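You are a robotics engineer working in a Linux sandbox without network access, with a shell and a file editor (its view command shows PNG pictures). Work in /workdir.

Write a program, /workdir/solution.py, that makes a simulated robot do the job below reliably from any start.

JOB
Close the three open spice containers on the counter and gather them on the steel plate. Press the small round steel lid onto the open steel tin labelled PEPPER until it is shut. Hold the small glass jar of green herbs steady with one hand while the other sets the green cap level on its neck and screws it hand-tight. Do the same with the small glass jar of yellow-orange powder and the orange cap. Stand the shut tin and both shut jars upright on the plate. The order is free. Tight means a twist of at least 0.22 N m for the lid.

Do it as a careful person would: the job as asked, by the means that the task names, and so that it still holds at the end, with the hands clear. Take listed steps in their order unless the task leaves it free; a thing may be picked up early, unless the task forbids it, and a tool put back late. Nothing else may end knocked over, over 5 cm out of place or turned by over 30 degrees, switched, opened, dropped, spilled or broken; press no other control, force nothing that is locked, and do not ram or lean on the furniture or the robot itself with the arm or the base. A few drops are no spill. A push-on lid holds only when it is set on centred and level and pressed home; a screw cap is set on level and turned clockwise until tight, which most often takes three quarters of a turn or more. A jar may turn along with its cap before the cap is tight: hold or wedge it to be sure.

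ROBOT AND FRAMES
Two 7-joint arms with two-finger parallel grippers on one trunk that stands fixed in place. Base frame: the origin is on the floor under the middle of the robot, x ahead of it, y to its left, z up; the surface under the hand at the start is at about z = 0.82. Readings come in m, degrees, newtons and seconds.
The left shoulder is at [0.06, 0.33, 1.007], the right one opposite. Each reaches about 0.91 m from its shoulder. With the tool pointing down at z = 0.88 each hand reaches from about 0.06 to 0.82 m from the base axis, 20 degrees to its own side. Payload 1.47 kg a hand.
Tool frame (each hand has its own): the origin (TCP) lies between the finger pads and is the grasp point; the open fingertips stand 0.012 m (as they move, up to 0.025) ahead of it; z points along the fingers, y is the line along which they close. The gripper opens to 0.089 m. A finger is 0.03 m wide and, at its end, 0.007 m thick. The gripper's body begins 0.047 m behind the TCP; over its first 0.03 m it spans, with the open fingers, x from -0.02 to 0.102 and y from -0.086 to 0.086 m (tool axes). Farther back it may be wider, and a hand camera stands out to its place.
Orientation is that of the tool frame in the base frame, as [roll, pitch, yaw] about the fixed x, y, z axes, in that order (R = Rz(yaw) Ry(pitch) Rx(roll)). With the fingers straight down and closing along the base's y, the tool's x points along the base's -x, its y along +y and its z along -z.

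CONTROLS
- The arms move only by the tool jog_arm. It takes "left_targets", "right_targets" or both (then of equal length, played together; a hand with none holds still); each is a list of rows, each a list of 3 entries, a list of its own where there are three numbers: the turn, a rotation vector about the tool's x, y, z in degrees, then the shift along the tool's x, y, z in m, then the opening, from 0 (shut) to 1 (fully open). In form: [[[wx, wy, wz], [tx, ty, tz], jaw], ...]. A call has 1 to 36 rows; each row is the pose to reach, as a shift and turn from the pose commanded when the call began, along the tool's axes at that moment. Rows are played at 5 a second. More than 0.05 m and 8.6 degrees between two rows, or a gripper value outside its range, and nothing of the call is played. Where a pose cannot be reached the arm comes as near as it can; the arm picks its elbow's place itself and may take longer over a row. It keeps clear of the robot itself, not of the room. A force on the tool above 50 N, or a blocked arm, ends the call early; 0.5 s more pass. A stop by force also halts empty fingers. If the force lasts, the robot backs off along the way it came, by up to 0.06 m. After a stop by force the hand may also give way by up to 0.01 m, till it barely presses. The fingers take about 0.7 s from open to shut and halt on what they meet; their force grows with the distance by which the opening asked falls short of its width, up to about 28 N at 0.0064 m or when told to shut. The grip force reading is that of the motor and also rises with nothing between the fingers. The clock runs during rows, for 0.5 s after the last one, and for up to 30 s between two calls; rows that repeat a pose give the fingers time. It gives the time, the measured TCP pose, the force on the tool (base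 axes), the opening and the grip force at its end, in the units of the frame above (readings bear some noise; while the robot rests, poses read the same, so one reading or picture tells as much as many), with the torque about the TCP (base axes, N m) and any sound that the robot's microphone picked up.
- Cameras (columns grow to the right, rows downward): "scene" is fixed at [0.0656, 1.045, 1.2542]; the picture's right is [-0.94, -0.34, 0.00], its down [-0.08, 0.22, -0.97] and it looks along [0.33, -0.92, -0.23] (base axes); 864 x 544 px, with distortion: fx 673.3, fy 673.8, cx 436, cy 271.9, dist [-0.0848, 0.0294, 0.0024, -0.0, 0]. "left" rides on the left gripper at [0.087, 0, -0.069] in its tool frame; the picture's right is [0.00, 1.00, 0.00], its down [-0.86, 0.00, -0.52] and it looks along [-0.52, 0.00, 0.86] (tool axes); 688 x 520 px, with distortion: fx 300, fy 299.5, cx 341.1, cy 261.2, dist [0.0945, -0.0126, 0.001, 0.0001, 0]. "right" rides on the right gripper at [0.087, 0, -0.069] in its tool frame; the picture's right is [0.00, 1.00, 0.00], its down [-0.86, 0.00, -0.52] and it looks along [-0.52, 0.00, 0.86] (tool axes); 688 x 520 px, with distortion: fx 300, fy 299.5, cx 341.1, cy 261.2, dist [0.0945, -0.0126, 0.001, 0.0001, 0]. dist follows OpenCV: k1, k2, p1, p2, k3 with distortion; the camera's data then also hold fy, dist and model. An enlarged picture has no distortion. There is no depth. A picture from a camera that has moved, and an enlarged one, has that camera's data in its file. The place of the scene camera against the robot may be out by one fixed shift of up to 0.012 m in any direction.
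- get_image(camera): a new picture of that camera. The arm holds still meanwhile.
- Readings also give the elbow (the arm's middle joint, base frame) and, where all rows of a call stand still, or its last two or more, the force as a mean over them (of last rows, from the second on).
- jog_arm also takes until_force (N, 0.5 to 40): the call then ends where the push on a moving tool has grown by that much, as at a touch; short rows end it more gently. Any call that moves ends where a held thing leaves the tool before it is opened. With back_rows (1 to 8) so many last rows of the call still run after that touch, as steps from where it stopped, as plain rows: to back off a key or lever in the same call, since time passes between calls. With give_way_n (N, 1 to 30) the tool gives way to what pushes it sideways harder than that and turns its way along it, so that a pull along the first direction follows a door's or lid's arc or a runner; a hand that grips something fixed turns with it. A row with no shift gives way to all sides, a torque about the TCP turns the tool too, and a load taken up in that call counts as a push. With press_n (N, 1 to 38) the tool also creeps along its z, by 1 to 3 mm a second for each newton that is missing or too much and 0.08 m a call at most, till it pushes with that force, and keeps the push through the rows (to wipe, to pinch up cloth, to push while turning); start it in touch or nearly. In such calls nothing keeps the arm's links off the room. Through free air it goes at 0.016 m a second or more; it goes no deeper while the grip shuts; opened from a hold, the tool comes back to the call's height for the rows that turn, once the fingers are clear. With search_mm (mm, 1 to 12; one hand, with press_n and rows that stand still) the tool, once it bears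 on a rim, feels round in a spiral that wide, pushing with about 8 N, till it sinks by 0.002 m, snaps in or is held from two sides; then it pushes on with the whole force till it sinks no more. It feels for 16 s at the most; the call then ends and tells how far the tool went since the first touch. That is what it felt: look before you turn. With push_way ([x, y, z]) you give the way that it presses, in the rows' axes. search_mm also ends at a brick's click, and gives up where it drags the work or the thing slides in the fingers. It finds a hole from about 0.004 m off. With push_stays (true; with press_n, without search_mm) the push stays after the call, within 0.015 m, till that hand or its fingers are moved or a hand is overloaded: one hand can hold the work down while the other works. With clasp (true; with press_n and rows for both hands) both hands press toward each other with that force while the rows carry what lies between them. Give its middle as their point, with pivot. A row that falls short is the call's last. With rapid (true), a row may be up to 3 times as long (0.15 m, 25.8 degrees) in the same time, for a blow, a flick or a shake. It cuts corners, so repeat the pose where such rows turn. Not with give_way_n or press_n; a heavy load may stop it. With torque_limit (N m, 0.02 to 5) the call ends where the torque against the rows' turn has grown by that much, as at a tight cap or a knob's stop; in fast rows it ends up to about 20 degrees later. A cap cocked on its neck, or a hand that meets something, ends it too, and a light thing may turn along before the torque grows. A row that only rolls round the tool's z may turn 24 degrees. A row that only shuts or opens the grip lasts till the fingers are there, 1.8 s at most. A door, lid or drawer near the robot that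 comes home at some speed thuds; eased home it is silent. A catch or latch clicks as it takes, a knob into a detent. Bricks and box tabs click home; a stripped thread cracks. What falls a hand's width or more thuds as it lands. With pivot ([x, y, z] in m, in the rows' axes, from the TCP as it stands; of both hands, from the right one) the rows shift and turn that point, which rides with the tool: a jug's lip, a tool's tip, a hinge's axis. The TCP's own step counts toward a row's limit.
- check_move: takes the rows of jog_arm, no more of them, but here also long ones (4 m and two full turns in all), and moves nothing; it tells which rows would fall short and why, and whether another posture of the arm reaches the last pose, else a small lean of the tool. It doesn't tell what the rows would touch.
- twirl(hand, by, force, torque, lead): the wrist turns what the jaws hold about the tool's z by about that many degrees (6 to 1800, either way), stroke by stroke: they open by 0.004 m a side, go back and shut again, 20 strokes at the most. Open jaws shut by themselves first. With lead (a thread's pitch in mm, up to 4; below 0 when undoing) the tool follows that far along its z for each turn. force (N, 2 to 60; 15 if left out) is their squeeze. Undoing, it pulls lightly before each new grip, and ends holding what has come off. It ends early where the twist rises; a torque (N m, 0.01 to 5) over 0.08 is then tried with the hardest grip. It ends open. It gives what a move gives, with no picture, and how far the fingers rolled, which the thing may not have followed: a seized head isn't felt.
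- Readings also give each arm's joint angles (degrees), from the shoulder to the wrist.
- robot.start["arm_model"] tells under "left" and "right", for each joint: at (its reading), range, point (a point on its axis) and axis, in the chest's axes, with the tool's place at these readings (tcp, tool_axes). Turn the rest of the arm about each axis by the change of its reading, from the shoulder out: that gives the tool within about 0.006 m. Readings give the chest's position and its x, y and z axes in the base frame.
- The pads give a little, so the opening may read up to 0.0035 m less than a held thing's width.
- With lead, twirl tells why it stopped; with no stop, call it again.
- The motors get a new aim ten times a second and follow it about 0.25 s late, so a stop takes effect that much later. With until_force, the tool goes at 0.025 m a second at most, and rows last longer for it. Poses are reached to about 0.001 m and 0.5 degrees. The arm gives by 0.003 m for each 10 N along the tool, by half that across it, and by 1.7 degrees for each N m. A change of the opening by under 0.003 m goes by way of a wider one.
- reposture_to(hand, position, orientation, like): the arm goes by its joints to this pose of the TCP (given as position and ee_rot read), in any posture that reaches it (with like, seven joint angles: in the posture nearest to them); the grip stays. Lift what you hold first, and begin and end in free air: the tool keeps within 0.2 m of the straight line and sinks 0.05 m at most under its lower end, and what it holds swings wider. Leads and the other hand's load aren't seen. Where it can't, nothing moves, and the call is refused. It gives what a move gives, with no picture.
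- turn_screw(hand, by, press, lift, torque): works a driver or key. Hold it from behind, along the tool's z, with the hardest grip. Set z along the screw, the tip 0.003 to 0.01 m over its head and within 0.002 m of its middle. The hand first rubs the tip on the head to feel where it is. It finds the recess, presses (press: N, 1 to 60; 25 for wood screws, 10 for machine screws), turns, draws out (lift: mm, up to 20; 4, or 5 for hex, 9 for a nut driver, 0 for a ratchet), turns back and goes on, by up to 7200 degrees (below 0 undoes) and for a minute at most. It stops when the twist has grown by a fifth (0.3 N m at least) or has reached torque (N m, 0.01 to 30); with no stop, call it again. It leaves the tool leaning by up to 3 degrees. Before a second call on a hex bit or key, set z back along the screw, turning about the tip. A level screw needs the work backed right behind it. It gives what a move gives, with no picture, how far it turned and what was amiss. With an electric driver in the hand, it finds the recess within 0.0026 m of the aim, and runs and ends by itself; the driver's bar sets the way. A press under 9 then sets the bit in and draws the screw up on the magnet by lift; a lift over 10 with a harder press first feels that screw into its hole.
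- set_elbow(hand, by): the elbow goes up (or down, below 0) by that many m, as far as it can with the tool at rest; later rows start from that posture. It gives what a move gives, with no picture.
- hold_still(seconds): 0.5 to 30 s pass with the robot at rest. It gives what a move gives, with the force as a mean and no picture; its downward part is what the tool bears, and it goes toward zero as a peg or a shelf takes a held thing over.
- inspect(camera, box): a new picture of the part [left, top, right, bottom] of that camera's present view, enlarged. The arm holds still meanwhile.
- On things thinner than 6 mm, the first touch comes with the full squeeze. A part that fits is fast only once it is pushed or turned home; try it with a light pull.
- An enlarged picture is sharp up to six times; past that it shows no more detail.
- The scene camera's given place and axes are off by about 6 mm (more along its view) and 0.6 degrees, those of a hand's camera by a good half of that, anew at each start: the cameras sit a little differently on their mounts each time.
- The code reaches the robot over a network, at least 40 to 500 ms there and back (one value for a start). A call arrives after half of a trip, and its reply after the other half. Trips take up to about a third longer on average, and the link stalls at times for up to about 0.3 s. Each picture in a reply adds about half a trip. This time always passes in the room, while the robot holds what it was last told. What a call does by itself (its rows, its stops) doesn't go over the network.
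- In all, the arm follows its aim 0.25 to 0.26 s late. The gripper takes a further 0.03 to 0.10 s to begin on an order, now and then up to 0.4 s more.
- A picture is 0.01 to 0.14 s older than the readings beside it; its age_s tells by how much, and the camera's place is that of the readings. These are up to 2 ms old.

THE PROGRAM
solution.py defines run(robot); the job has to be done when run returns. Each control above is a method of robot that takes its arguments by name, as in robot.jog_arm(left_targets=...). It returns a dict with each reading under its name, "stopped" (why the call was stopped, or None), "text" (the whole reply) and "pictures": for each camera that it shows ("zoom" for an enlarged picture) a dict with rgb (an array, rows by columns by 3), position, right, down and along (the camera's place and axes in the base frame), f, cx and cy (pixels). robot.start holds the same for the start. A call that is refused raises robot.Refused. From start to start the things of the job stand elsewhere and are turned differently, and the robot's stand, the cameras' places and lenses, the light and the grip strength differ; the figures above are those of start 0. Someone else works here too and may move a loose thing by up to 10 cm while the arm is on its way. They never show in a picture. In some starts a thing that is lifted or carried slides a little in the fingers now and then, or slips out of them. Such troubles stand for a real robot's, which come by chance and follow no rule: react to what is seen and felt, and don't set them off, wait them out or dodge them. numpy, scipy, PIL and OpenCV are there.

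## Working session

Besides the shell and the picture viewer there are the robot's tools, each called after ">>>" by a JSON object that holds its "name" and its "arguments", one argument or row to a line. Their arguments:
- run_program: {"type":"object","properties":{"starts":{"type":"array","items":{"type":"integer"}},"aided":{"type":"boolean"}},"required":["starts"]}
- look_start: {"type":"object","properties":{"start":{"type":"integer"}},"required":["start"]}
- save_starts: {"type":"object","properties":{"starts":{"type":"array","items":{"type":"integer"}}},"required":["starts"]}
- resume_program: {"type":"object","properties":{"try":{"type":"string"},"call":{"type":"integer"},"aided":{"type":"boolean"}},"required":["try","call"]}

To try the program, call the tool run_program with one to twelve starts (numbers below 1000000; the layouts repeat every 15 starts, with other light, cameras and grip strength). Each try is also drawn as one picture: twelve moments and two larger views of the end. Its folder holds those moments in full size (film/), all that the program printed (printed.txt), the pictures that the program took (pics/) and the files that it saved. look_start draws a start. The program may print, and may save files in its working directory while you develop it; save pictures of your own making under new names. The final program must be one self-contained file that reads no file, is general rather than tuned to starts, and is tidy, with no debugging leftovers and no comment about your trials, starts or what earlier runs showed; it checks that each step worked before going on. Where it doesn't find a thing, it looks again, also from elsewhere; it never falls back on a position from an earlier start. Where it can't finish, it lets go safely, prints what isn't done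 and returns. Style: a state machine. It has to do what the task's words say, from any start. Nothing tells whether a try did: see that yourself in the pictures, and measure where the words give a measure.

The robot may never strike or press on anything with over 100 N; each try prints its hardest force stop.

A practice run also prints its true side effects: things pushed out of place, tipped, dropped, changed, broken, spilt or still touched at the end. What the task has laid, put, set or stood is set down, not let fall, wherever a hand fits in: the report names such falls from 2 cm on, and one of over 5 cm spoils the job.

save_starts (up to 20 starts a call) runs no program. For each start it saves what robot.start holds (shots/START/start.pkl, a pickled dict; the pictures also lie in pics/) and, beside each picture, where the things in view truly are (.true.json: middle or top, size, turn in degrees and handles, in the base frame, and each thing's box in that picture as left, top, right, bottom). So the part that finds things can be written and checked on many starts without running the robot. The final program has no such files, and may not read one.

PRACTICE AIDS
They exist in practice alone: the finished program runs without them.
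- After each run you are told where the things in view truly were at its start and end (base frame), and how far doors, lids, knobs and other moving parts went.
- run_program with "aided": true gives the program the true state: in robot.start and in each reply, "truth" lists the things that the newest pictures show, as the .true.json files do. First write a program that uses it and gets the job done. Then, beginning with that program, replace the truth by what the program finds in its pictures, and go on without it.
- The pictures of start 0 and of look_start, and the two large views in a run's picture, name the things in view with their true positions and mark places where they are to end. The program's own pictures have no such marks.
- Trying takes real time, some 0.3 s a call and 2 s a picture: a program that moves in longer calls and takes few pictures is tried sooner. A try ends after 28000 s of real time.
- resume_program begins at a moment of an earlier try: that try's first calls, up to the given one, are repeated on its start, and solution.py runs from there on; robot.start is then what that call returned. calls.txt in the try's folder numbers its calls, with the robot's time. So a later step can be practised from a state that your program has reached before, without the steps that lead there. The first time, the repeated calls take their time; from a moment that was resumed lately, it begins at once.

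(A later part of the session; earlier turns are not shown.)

>>> {"name": "run_program", "arguments": {
  "starts": [240,241,242,243,244,245,246,247,248,249,250,251],
  "aided": false
}}

```text
start 240: the program ran to its end; ended at 657 s after 407 calls; force stops 0; side effects: none; picture: runs/037_start240/film.png
truly, at the start (base frame, m): pepper tin middle [0.429, 0.116, 0.857], turned 174.0 degrees; steel dinner plate middle [0.692, 0.041, 0.83], turned -3.0 degrees; spice jar middle [0.434, -0.005, 0.87], turned 179.0 degrees; spice jar middle [0.443, -0.289, 0.87], turned -103.0 degrees; lid middle [0.58, -0.17, 0.829], turned -90.0 degrees; pepper tin lid middle [0.5, 0.27, 0.827], turned -90.0 degrees; lid middle [0.55, 0.03, 0.829], turned -90.0 degrees; onion middle [0.58, -0.48, 0.859], turned -90.0 degrees; ginger root middle [0.51, -0.54, 0.834], turned -10.0 degrees
truly, at the end (base frame, m): pepper tin middle [0.693, 0.075, 0.861], turned -179.0 degrees; steel dinner plate middle [0.692, 0.041, 0.83], turned -3.0 degrees; spice jar middle [0.731, 0.009, 0.874], turned 169.0 degrees; spice jar middle [0.655, 0.007, 0.874], turned -36.0 degrees; ginger root middle [0.51, -0.54, 0.834], turned -10.0 degrees; onion middle [0.58, -0.48, 0.859], turned -90.0 degrees
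truly, parts that move: right burner knob turns from 0 (shut) to 180 (open) degrees: 0 at the start, 0 to 0 on the way, 0 at the end; lighter button slides from 0 (shut) to 14 (open) mm: -0 at the start, -0 to -0 on the way, -0 at the end; left burner knob turns from 0 (shut) to 180 (open) degrees: 0 at the start, 0 to 0 on the way, 0 at the end; left store cupboard door turns from 0 (shut) to 108 (open) degrees: 0 at the start, 0 to 0 on the way, 0 at the end; right pot cupboard door turns from 0 (shut) to 108 (open) degrees: 0 at the start, 0 to 0 on the way, 0 at the end; right store cupboard door turns from 0 (shut) to 108 (open) degrees: 0 at the start, 0 to 0 on the way, 0 at the end
GATHER: the green jar has slid down in the fingers

start 241: the program ran to its end; ended at 630 s after 439 calls; force stops 0; side effects: none; picture: runs/037_start241/film.png
truly, at the start (base frame, m): pepper tin middle [0.359, 0.135, 0.857], turned 24.0 degrees; steel dinner plate middle [0.59, 0.14, 0.83], turned -90.0 degrees; spice jar middle [0.356, -0.032, 0.87], turned 46.0 degrees; spice jar middle [0.415, -0.275, 0.87], turned 123.0 degrees; lid middle [0.48, -0.12, 0.829], turned -90.0 degrees; lid middle [0.45, 0.08, 0.829], turned -90.0 degrees; pepper tin lid middle [0.4, 0.32, 0.827], turned -90.0 degrees; onion middle [0.48, -0.43, 0.859], turned -90.0 degrees; milk pan middle [0.7, -0.24, 0.869], turned -110.0 degrees; right burner knob middle [0.716, 0.159, 0.873], turned to 0.0 degrees (shut 0.0, open 180.0)
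truly, at the end (base frame, m): pepper tin middle [0.59, 0.177, 0.861], turned 42.0 degrees; steel dinner plate middle [0.59, 0.14, 0.83], turned -90.0 degrees; spice jar middle [0.628, 0.109, 0.874], turned 39.0 degrees; spice jar middle [0.552, 0.11, 0.874], turned 153.0 degrees; ginger root middle [0.41, -0.49, 0.834], turned -10.0 degrees; onion middle [0.48, -0.43, 0.859], turned -90.0 degrees; garlic bulb middle [0.51, -0.5, 0.846], turned -50.0 degrees; kitchen scale tare button middle [0.594, -0.625, 0.839], slid to -0.0 (shut 0.0, open 0.002); dish cloth middle [0.451, -0.771, 0.821], its own corners [[0.275, -0.635, 0.821], [0.315, -0.936, 0.821], [0.617, -0.901, 0.821], [0.577, -0.601, 0.821]], 100% lying open
truly, parts that move: right burner knob turns from 0 (shut) to 180 (open) degrees: 0 at the start, 0 to 0 on the way, 0 at the end; lighter button slides from 0 (shut) to 14 (open) mm: -0 at the start, -0 to -0 on the way, -0 at the end; kitchen scale tare button slides from 0 (shut) to 2 (open) mm: -0 at the start, -0 to -0 on the way, -0 at the end; left burner knob turns from 0 (shut) to 180 (open) degrees: 0 at the start, 0 to 0 on the way, 0 at the end
GATHER: the orange jar has slid down in the fingers

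start 242: the program ran to its end; ended at 676 s after 416 calls; force stops 0; side effects: none; picture: runs/037_start242/film.png
truly, at the start (base frame, m): pepper tin middle [0.395, 0.005, 0.857], turned -39.0 degrees; steel dinner plate middle [0.64, 0.04, 0.83], turned -90.0 degrees; spice jar middle [0.445, -0.12, 0.87], turned -48.0 degrees; spice jar middle [0.386, -0.498, 0.87], turned -177.0 degrees; lid middle [0.53, -0.22, 0.829], turned -90.0 degrees; lid middle [0.5, -0.02, 0.829], turned -90.0 degrees; pepper tin lid middle [0.45, 0.22, 0.827], turned -90.0 degrees
truly, at the end (base frame, m): pepper tin middle [0.637, 0.075, 0.861], turned -60.0 degrees; steel dinner plate middle [0.64, 0.04, 0.83], turned -90.0 degrees; spice jar middle [0.676, 0.007, 0.874], turned -58.0 degrees; spice jar middle [0.602, 0.01, 0.874], turned -110.0 degrees; onion middle [0.53, -0.53, 0.859], turned -90.0 degrees; ginger root middle [0.46, -0.59, 0.834], turned -10.0 degrees; garlic bulb middle [0.56, -0.6, 0.846], turned -50.0 degrees
truly, parts that move: right burner knob turns from 0 (shut) to 180 (open) degrees: 0 at the start, 0 to 0 on the way, 0 at the end; left burner knob turns from 0 (shut) to 180 (open) degrees: 0 at the start, 0 to 0 on the way, 0 at the end; left store cupboard door turns from 0 (shut) to 108 (open) degrees: 0 at the start, 0 to 0 on the way, 0 at the end; right pot cupboard door turns from 0 (shut) to 108 (open) degrees: 0 at the start, 0 to 0 on the way, 0 at the end; right store cupboard door turns from 0 (shut) to 108 (open) degrees: 0 at the start, 0 to 0 on the way, 0 at the end; kitchen scale tare button slides from 0 (shut) to 2 (open) mm: -0 at the start, -0 to -0 on the way, -0 at the end; top right drawer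 unit drawer slides from 0 (shut) to 475 (open) mm: 0 at the start, 0 to 0 on the way, 0 at the end; second right drawer unit drawer slides from 0 (shut) to 475 (open) mm: 0 at the start, 0 to 0 on the way, 0 at the end

start 243: the program ran to its end; ended at 557 s after 395 calls; force stops 0; side effects: none; picture: runs/037_start243/film.png
truly, at the start (base frame, m): pepper tin middle [0.513, 0.161, 0.857], turned 25.0 degrees; steel dinner plate middle [0.69, 0.09, 0.83], turned -90.0 degrees; spice jar middle [0.591, -0.086, 0.87], turned 33.0 degrees; spice jar middle [0.549, -0.322, 0.87], turned -39.0 degrees; pepper tin lid middle [0.5, 0.27, 0.827], turned -90.0 degrees; lid middle [0.58, -0.17, 0.829], turned -90.0 degrees; lid middle [0.55, 0.03, 0.829], turned -90.0 degrees
truly, at the end (base frame, m): pepper tin middle [0.689, 0.126, 0.861], turned -3.0 degrees; steel dinner plate middle [0.69, 0.09, 0.83], turned -90.0 degrees; spice jar middle [0.726, 0.058, 0.874], turned 9.0 degrees; spice jar middle [0.653, 0.061, 0.874], turned 4.0 degrees; ginger root middle [0.51, -0.54, 0.834], turned -10.0 degrees; onion middle [0.58, -0.48, 0.859], turned -90.0 degrees
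truly, parts that move: right burner knob turns from 0 (shut) to 180 (open) degrees: 0 at the start, 0 to 0 on the way, 0 at the end; lighter button slides from 0 (shut) to 14 (open) mm: -0 at the start, -0 to -0 on the way, -0 at the end; left burner knob turns from 0 (shut) to 180 (open) degrees: 0 at the start, 0 to 0 on the way, 0 at the end; left store cupboard door turns from 0 (shut) to 108 (open) degrees: 0 at the start, 0 to 0 on the way, 0 at the end; right store cupboard door turns from 0 (shut) to 108 (open) degrees: 0 at the start, 0 to 0 on the way, 0 at the end

start 244: the program ran to its end; ended at 648 s after 403 calls; force stops 0; side effects: none; picture: runs/037_start244/film.png
truly, at the start (base frame, m): pepper tin middle [0.585, 0.344, 0.857], turned -148.0 degrees; steel dinner plate middle [0.64, 0.14, 0.83], turned -90.0 degrees; spice jar middle [0.434, 0.013, 0.87], turned -50.0 degrees; spice jar middle [0.4, -0.345, 0.87], turned -115.0 degrees; pepper tin lid middle [0.45, 0.32, 0.827], turned -90.0 degrees; lid middle [0.5, 0.08, 0.829], turned -90.0 degrees; lid middle [0.53, -0.12, 0.829], turned -90.0 degrees; right burner knob middle [0.766, 0.159, 0.873], turned to 0.0 degrees (shut 0.0, open 180.0)
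truly, at the end (base frame, m): pepper tin middle [0.642, 0.177, 0.861], turned -163.0 degrees; steel dinner plate middle [0.64, 0.14, 0.83], turned -90.0 degrees; spice jar middle [0.677, 0.108, 0.874], turned -68.0 degrees; spice jar middle [0.601, 0.109, 0.874], turned -36.0 degrees; ginger root middle [0.46, -0.49, 0.834], turned -10.0 degrees; onion middle [0.53, -0.43, 0.859], turned -90.0 degrees; garlic bulb middle [0.56, -0.5, 0.846], turned -50.0 degrees; kitchen scale tare button middle [0.644, -0.625, 0.839], slid to -0.0 (shut 0.0, open 0.002); dish cloth middle [0.501, -0.771, 0.821], its own corners [[0.325, -0.635, 0.821], [0.365, -0.936, 0.821], [0.667, -0.902, 0.821], [0.627, -0.602, 0.821]], 100% lying open
truly, parts that move: right burner knob turns from 0 (shut) to 180 (open) degrees: 0 at the start, 0 to 0 on the way, 0 at the end; kitchen scale tare button slides from 0 (shut) to 2 (open) mm: -0 at the start, -0 to -0 on the way, -0 at the end; lighter button slides from 0 (shut) to 14 (open) mm: -0 at the start, -0 to -0 on the way, -0 at the end; left burner knob turns from 0 (shut) to 180 (open) degrees: 0 at the start, 0 to 0 on the way, 0 at the end; right pot cupboard door turns from 0 (shut) to 108 (open) degrees: 0 at the start, 0 to 0 on the way, 0 at the end; left store cupboard door turns from 0 (shut) to 108 (open) degrees: 0 at the start, 0 to 0 on the way, 0 at the end; right store cupboard door turns from 0 (shut) to 108 (open) degrees: 0 at the start, 0 to 0 on the way, 0 at the end; top right drawer unit drawer slides from 0 (shut) to 475 (open) mm: 0 at the start, 0 to 0 on the way, 0 at the end

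start 245: the program ran to its end; ended at 697 s after 410 calls; force stops 0; side effects: none; picture: runs/037_start245/film.png
truly, at the start (base frame, m): pepper tin middle [0.61, 0.302, 0.857], turned 66.0 degrees; steel dinner plate middle [0.69, 0.04, 0.83], turned -90.0 degrees; spice jar middle [0.474, -0.084, 0.87], turned -90.0 degrees; spice jar middle [0.547, -0.384, 0.87], turned 155.0 degrees; white bowl of coconut paste middle [0.745, 0.662, 0.85], turned -90.0 degrees; steel bowl middle [0.735, 0.86, 0.845], turned -90.0 degrees; lid middle [0.55, -0.02, 0.829], turned -90.0 degrees; lid middle [0.58, -0.22, 0.829], turned -90.0 degrees; spoon middle [0.755, 0.755, 0.829], turned 2.0 degrees
truly, at the end (base frame, m): pepper tin middle [0.691, 0.075, 0.861], turned 48.0 degrees; steel dinner plate middle [0.69, 0.04, 0.83], turned -90.0 degrees; spice jar middle [0.728, 0.007, 0.874], turned -101.0 degrees; spice jar middle [0.653, 0.01, 0.874], turned -158.0 degrees; ginger root middle [0.51, -0.59, 0.834], turned -10.0 degrees; onion middle [0.58, -0.53, 0.859], turned -90.0 degrees; garlic bulb middle [0.61, -0.6, 0.846], turned -50.0 degrees
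truly, parts that move: right burner knob turns from 0 (shut) to 180 (open) degrees: 0 at the start, 0 to 0 on the way, 0 at the end; lighter button slides from 0 (shut) to 14 (open) mm: -0 at the start, -0 to -0 on the way, -0 at the end; left burner knob turns from 0 (shut) to 180 (open) degrees: 0 at the start, 0 to 0 on the way, 0 at the end; right pot cupboard door turns from 0 (shut) to 108 (open) degrees: 0 at the start, 0 to 0 on the way, 0 at the end; left store cupboard door turns from 0 (shut) to 108 (open) degrees: 0 at the start, 0 to 0 on the way, 0 at the end; kitchen scale tare button slides from 0 (shut) to 2 (open) mm: -0 at the start, -0 to -0 on the way, -0 at the end; top right drawer unit drawer slides from 0 (shut) to 475 (open) mm: 0 at the start, 0 to 0 on the way, 0 at the end; right store cupboard door turns from 0 (shut) to 108 (open) degrees: 0 at the start, 0 to 0 on the way, 0 at the end

start 246: the program ran to its end; ended at 590 s after 370 calls; force stops 0; side effects: none; picture: runs/037_start246/film.png
truly, at the start (base frame, m): pepper tin middle [0.396, 0.102, 0.857], turned 43.0 degrees; steel dinner plate middle [0.64, 0.09, 0.83], turned -90.0 degrees; spice jar middle [0.516, -0.1, 0.87], turned 91.0 degrees; spice jar middle [0.487, -0.265, 0.87], turned 72.0 degrees; lid middle [0.53, -0.17, 0.829], turned -90.0 degrees; lid middle [0.5, 0.03, 0.829], turned -90.0 degrees; pepper tin lid middle [0.45, 0.27, 0.827], turned -90.0 degrees; onion middle [0.53, -0.48, 0.859], turned -90.0 degrees; milk pan middle [0.75, -0.29, 0.869], turned -110.0 degrees; ginger root middle [0.46, -0.54, 0.834], turned -10.0 degrees
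truly, at the end (base frame, m): pepper tin middle [0.64, 0.125, 0.861], turned 26.0 degrees; steel dinner plate middle [0.64, 0.09, 0.83], turned -90.0 degrees; spice jar middle [0.679, 0.057, 0.874], turned 67.0 degrees; spice jar middle [0.602, 0.061, 0.874], turned 110.0 degrees; ginger root middle [0.46, -0.54, 0.834], turned -10.0 degrees; onion middle [0.53, -0.48, 0.859], turned -90.0 degrees
truly, parts that move: right burner knob turns from 0 (shut) to 180 (open) degrees: 0 at the start, 0 to 0 on the way, 0 at the end; lighter button slides from 0 (shut) to 14 (open) mm: -0 at the start, -0 to -0 on the way, -0 at the end; left burner knob turns from 0 (shut) to 180 (open) degrees: 0 at the start, 0 to 0 on the way, 0 at the end; kitchen scale tare button slides from 0 (shut) to 2 (open) mm: -0 at the start, -0 to -0 on the way, -0 at the end

start 247: the program ran to its end; ended at 564 s after 378 calls; force stops 0; side effects: none; picture: runs/037_start247/film.png
truly, at the start (base frame, m): pepper tin middle [0.522, 0.315, 0.857], turned -3.0 degrees; steel dinner plate middle [0.64, 0.04, 0.83], turned -90.0 degrees; spice jar middle [0.498, -0.158, 0.87], turned -120.0 degrees; spice jar middle [0.464, -0.367, 0.87], turned -68.0 degrees; lid middle [0.53, -0.22, 0.829], turned -90.0 degrees; lid middle [0.5, -0.02, 0.829], turned -90.0 degrees; pepper tin lid middle [0.45, 0.22, 0.827], turned -90.0 degrees; milk pan middle [0.75, -0.34, 0.869], turned -110.0 degrees; onion middle [0.53, -0.53, 0.859], turned -90.0 degrees
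truly, at the end (base frame, m): pepper tin middle [0.64, 0.077, 0.861], turned -55.0 degrees; steel dinner plate middle [0.64, 0.04, 0.83], turned -90.0 degrees; spice jar middle [0.678, 0.007, 0.874], turned -131.0 degrees; spice jar middle [0.603, 0.009, 0.874], turned -27.0 degrees; onion middle [0.53, -0.53, 0.859], turned -90.0 degrees; ginger root middle [0.46, -0.59, 0.834], turned -10.0 degrees; garlic bulb middle [0.56, -0.6, 0.846], turned -50.0 degrees
truly, parts that move: right burner knob turns from 0 (shut) to 180 (open) degrees: 0 at the start, 0 to 0 on the way, 0 at the end; left burner knob turns from 0 (shut) to 180 (open) degrees: 0 at the start, 0 to 0 on the way, 0 at the end; right pot cupboard door turns from 0 (shut) to 108 (open) degrees: 0 at the start, 0 to 0 on the way, 0 at the end; left store cupboard door turns from 0 (shut) to 108 (open) degrees: 0 at the start, 0 to 0 on the way, 0 at the end; right store cupboard door turns from 0 (shut) to 108 (open) degrees: 0 at the start, 0 to 0 on the way, 0 at the end; kitchen scale tare button slides from 0 (shut) to 2 (open) mm: -0 at the start, -0 to -0 on the way, -0 at the end; top right drawer unit drawer slides from 0 (shut) to 475 (open) mm: 0 at the start, 0 to 0 on the way, 0 at the end

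start 248: the program ran to its end; ended at 654 s after 407 calls; force stops 0; side effects: none; picture: runs/037_start248/film.png
truly, at the start (base frame, m): pepper tin middle [0.467, 0.142, 0.857], turned 43.0 degrees; steel dinner plate middle [0.64, 0.09, 0.83], turned -90.0 degrees; spice jar middle [0.363, 0.104, 0.87], turned -64.0 degrees; spice jar middle [0.592, -0.327, 0.87], turned 106.0 degrees; lid middle [0.53, -0.17, 0.829], turned -90.0 degrees; pepper tin lid middle [0.45, 0.27, 0.827], turned -90.0 degrees; lid middle [0.5, 0.03, 0.829], turned -90.0 degrees
truly, at the end (base frame, m): pepper tin middle [0.638, 0.126, 0.861], turned 20.0 degrees; steel dinner plate middle [0.64, 0.09, 0.83], turned -90.0 degrees; spice jar middle [0.676, 0.058, 0.874], turned -61.0 degrees; spice jar middle [0.602, 0.057, 0.874], turned 151.0 degrees; ginger root middle [0.46, -0.54, 0.834], turned -10.0 degrees; onion middle [0.53, -0.48, 0.859], turned -90.0 degrees
truly, parts that move: right burner knob turns from 0 (shut) to 180 (open) degrees: 0 at the start, 0 to 0 on the way, 0 at the end; lighter button slides from 0 (shut) to 14 (open) mm: -0 at the start, -0 to -0 on the way, -0 at the end; left burner knob turns from 0 (shut) to 180 (open) degrees: 0 at the start, 0 to 0 on the way, 0 at the end; left store cupboard door turns from 0 (shut) to 108 (open) degrees: 0 at the start, 0 to 0 on the way, 0 at the end; right pot cupboard door turns from 0 (shut) to 108 (open) degrees: 0 at the start, 0 to 0 on the way, 0 at the end; kitchen scale tare button slides from 0 (shut) to 2 (open) mm: -0 at the start, -0 to -0 on the way, -0 at the end; gas cock turns from 0 (shut) to 90 (open) degrees: 90 at the start, 90 to 90 on the way, 90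 at the end; right store cupboard door turns from 0 (shut) to 108 (open) degrees: 0 at the start, 0 to 0 on the way, 0 at the end

start 249: the program ran to its end; ended at 695 s after 402 calls; force stops 0; side effects: none; picture: runs/037_start249/film.png
truly, at the start (base frame, m): pepper tin middle [0.393, 0.125, 0.857], turned 136.0 degrees; steel dinner plate middle [0.64, 0.09, 0.83], turned -90.0 degrees; spice jar middle [0.467, -0.084, 0.87], turned 36.0 degrees; spice jar middle [0.424, -0.294, 0.87], turned 28.0 degrees; pepper tin lid middle [0.45, 0.27, 0.827], turned -90.0 degrees; lid middle [0.5, 0.03, 0.829], turned -90.0 degrees; lid middle [0.53, -0.17, 0.829], turned -90.0 degrees; onion middle [0.53, -0.48, 0.859], turned -90.0 degrees
truly, at the end (base frame, m): pepper tin middle [0.638, 0.127, 0.861], turned 118.0 degrees; steel dinner plate middle [0.64, 0.09, 0.83], turned -90.0 degrees; spice jar middle [0.677, 0.06, 0.874], turned 17.0 degrees; spice jar middle [0.6, 0.06, 0.874], turned 67.0 degrees; ginger root middle [0.46, -0.54, 0.834], turned -10.0 degrees; onion middle [0.53, -0.48, 0.859], turned -90.0 degrees; garlic bulb middle [0.56, -0.55, 0.846], turned -50.0 degrees
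truly, parts that move: right burner knob turns from 0 (shut) to 180 (open) degrees: 0 at the start, 0 to 0 on the way, 0 at the end; lighter button slides from 0 (shut) to 14 (open) mm: -0 at the start, -0 to -0 on the way, -0 at the end; left burner knob turns from 0 (shut) to 180 (open) degrees: 0 at the start, 0 to 0 on the way, 0 at the end; kitchen scale tare button slides from 0 (shut) to 2 (open) mm: -0 at the start, -0 to -0 on the way, -0 at the end

start 250: the program ran to its end; ended at 605 s after 370 calls; force stops 0; side effects: none; picture: runs/037_start250/film.png
truly, at the start (base frame, m): pepper tin middle [0.511, 0.119, 0.857], turned 79.0 degrees; steel dinner plate middle [0.69, 0.09, 0.83], turned -90.0 degrees; spice jar middle [0.541, -0.068, 0.87], turned 32.0 degrees; spice jar middle [0.444, -0.314, 0.87], turned -70.0 degrees; lid middle [0.58, -0.17, 0.829], turned -90.0 degrees; lid middle [0.55, 0.03, 0.829], turned -90.0 degrees; pepper tin lid middle [0.5, 0.27, 0.827], turned -90.0 degrees
truly, at the end (base frame, m): pepper tin middle [0.689, 0.126, 0.861], turned 57.0 degrees; steel dinner plate middle [0.69, 0.09, 0.83], turned -90.0 degrees; spice jar middle [0.726, 0.059, 0.874], turned 10.0 degrees; spice jar middle [0.656, 0.06, 0.874], turned -60.0 degrees; ginger root middle [0.51, -0.54, 0.834], turned -10.0 degrees; onion middle [0.58, -0.48, 0.859], turned -90.0 degrees
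truly, parts that move: right burner knob turns from 0 (shut) to 180 (open) degrees: 0 at the start, 0 to 0 on the way, 0 at the end; lighter button slides from 0 (shut) to 14 (open) mm: -0 at the start, -0 to -0 on the way, -0 at the end; left burner knob turns from 0 (shut) to 180 (open) degrees: 0 at the start, 0 to 0 on the way, 0 at the end; left store cupboard door turns from 0 (shut) to 108 (open) degrees: 0 at the start, 0 to 0 on the way, 0 at the end; right pot cupboard door turns from 0 (shut) to 108 (open) degrees: 0 at the start, 0 to 0 on the way, 0 at the end; right store cupboard door turns from 0 (shut) to 108 (open) degrees: 0 at the start, 0 to 0 on the way, 0 at the end; kitchen scale tare button slides from 0 (shut) to 2 (open) mm: -0 at the start, -0 to -0 on the way, -0 at the end

start 251: the program ran to its end; ended at 636 s after 413 calls; force stops 0; side effects: none; picture: runs/037_start251/film.png
truly, at the start (base frame, m): pepper tin middle [0.475, -0.13, 0.857], turned -151.0 degrees; steel dinner plate middle [0.69, 0.04, 0.83], turned -90.0 degrees; spice jar middle [0.413, 0.065, 0.87], turned -9.0 degrees; spice jar middle [0.514, -0.391, 0.87], turned -147.0 degrees; lid middle [0.58, -0.22, 0.829], turned -90.0 degrees; pepper tin lid middle [0.5, 0.22, 0.827], turned -90.0 degrees; lid middle [0.55, -0.02, 0.829], turned -90.0 degrees; onion middle [0.58, -0.53, 0.859], turned -90.0 degrees
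truly, at the end (base frame, m): pepper tin middle [0.689, 0.077, 0.861], turned -144.0 degrees; steel dinner plate middle [0.69, 0.04, 0.83], turned -90.0 degrees; spice jar middle [0.727, 0.009, 0.874], turned -30.0 degrees; spice jar middle [0.653, 0.01, 0.874], turned -100.0 degrees; ginger root middle [0.51, -0.59, 0.834], turned -10.0 degrees; onion middle [0.58, -0.53, 0.859], turned -90.0 degrees; garlic bulb middle [0.61, -0.6, 0.846], turned -50.0 degrees
truly, parts that move: right burner knob turns from 0 (shut) to 180 (open) degrees: 0 at the start, 0 to 0 on the way, 0 at the end; lighter button slides from 0 (shut) to 14 (open) mm: -0 at the start, -0 to -0 on the way, -0 at the end; left burner knob turns from 0 (shut) to 180 (open) degrees: 0 at the start, 0 to 0 on the way, 0 at the end; left store cupboard door turns from 0 (shut) to 108 (open) degrees: 0 at the start, 0 to 0 on the way, 0 at the end; kitchen scale tare button slides from 0 (shut) to 2 (open) mm: -0 at the start, -0 to -0 on the way, -0 at the end
```

```bash
cd /workdir; python dev/ends.py /tmp/x037.png 037; cat dev/ends.py; for d in runs/037_start*; do echo $d; cat $d/printed.txt; done; ls runs/037_start240
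```

```text
import sys, glob, cv2, numpy as np
ims=[]
for d in sorted(sum((glob.glob(f'/workdir/runs/{r}_*') for r in sys.argv[2:]),[])):
    f=sorted(glob.glob(d+'/pics/*zoom*.png'))[-1]
    im=cv2.resize(cv2.imread(f),(400,302),interpolation=cv2.INTER_AREA)
    cv2.putText(im,d.split('_')[-1],(4,16),cv2.FONT_HERSHEY_SIMPLEX,0.55,(0,255,255),1); ims.append(im)
while len(ims)%4: ims.append(np.zeros_like(ims[0]))
cv2.imwrite(sys.argv[1],np.vstack([np.hstack(ims[k:k+4]) for k in range(0,len(ims),4)]))
runs/037_start240
GATHER: the green jar has slid down in the fingers
runs/037_start241
GATHER: the orange jar has slid down in the fingers
runs/037_start242
runs/037_start243
runs/037_start244
runs/037_start245
runs/037_start246
runs/037_start247
runs/037_start248
runs/037_start249
runs/037_start250
runs/037_start251
calls.txt
film
film.png
pics
printed.txt
solution.py
```

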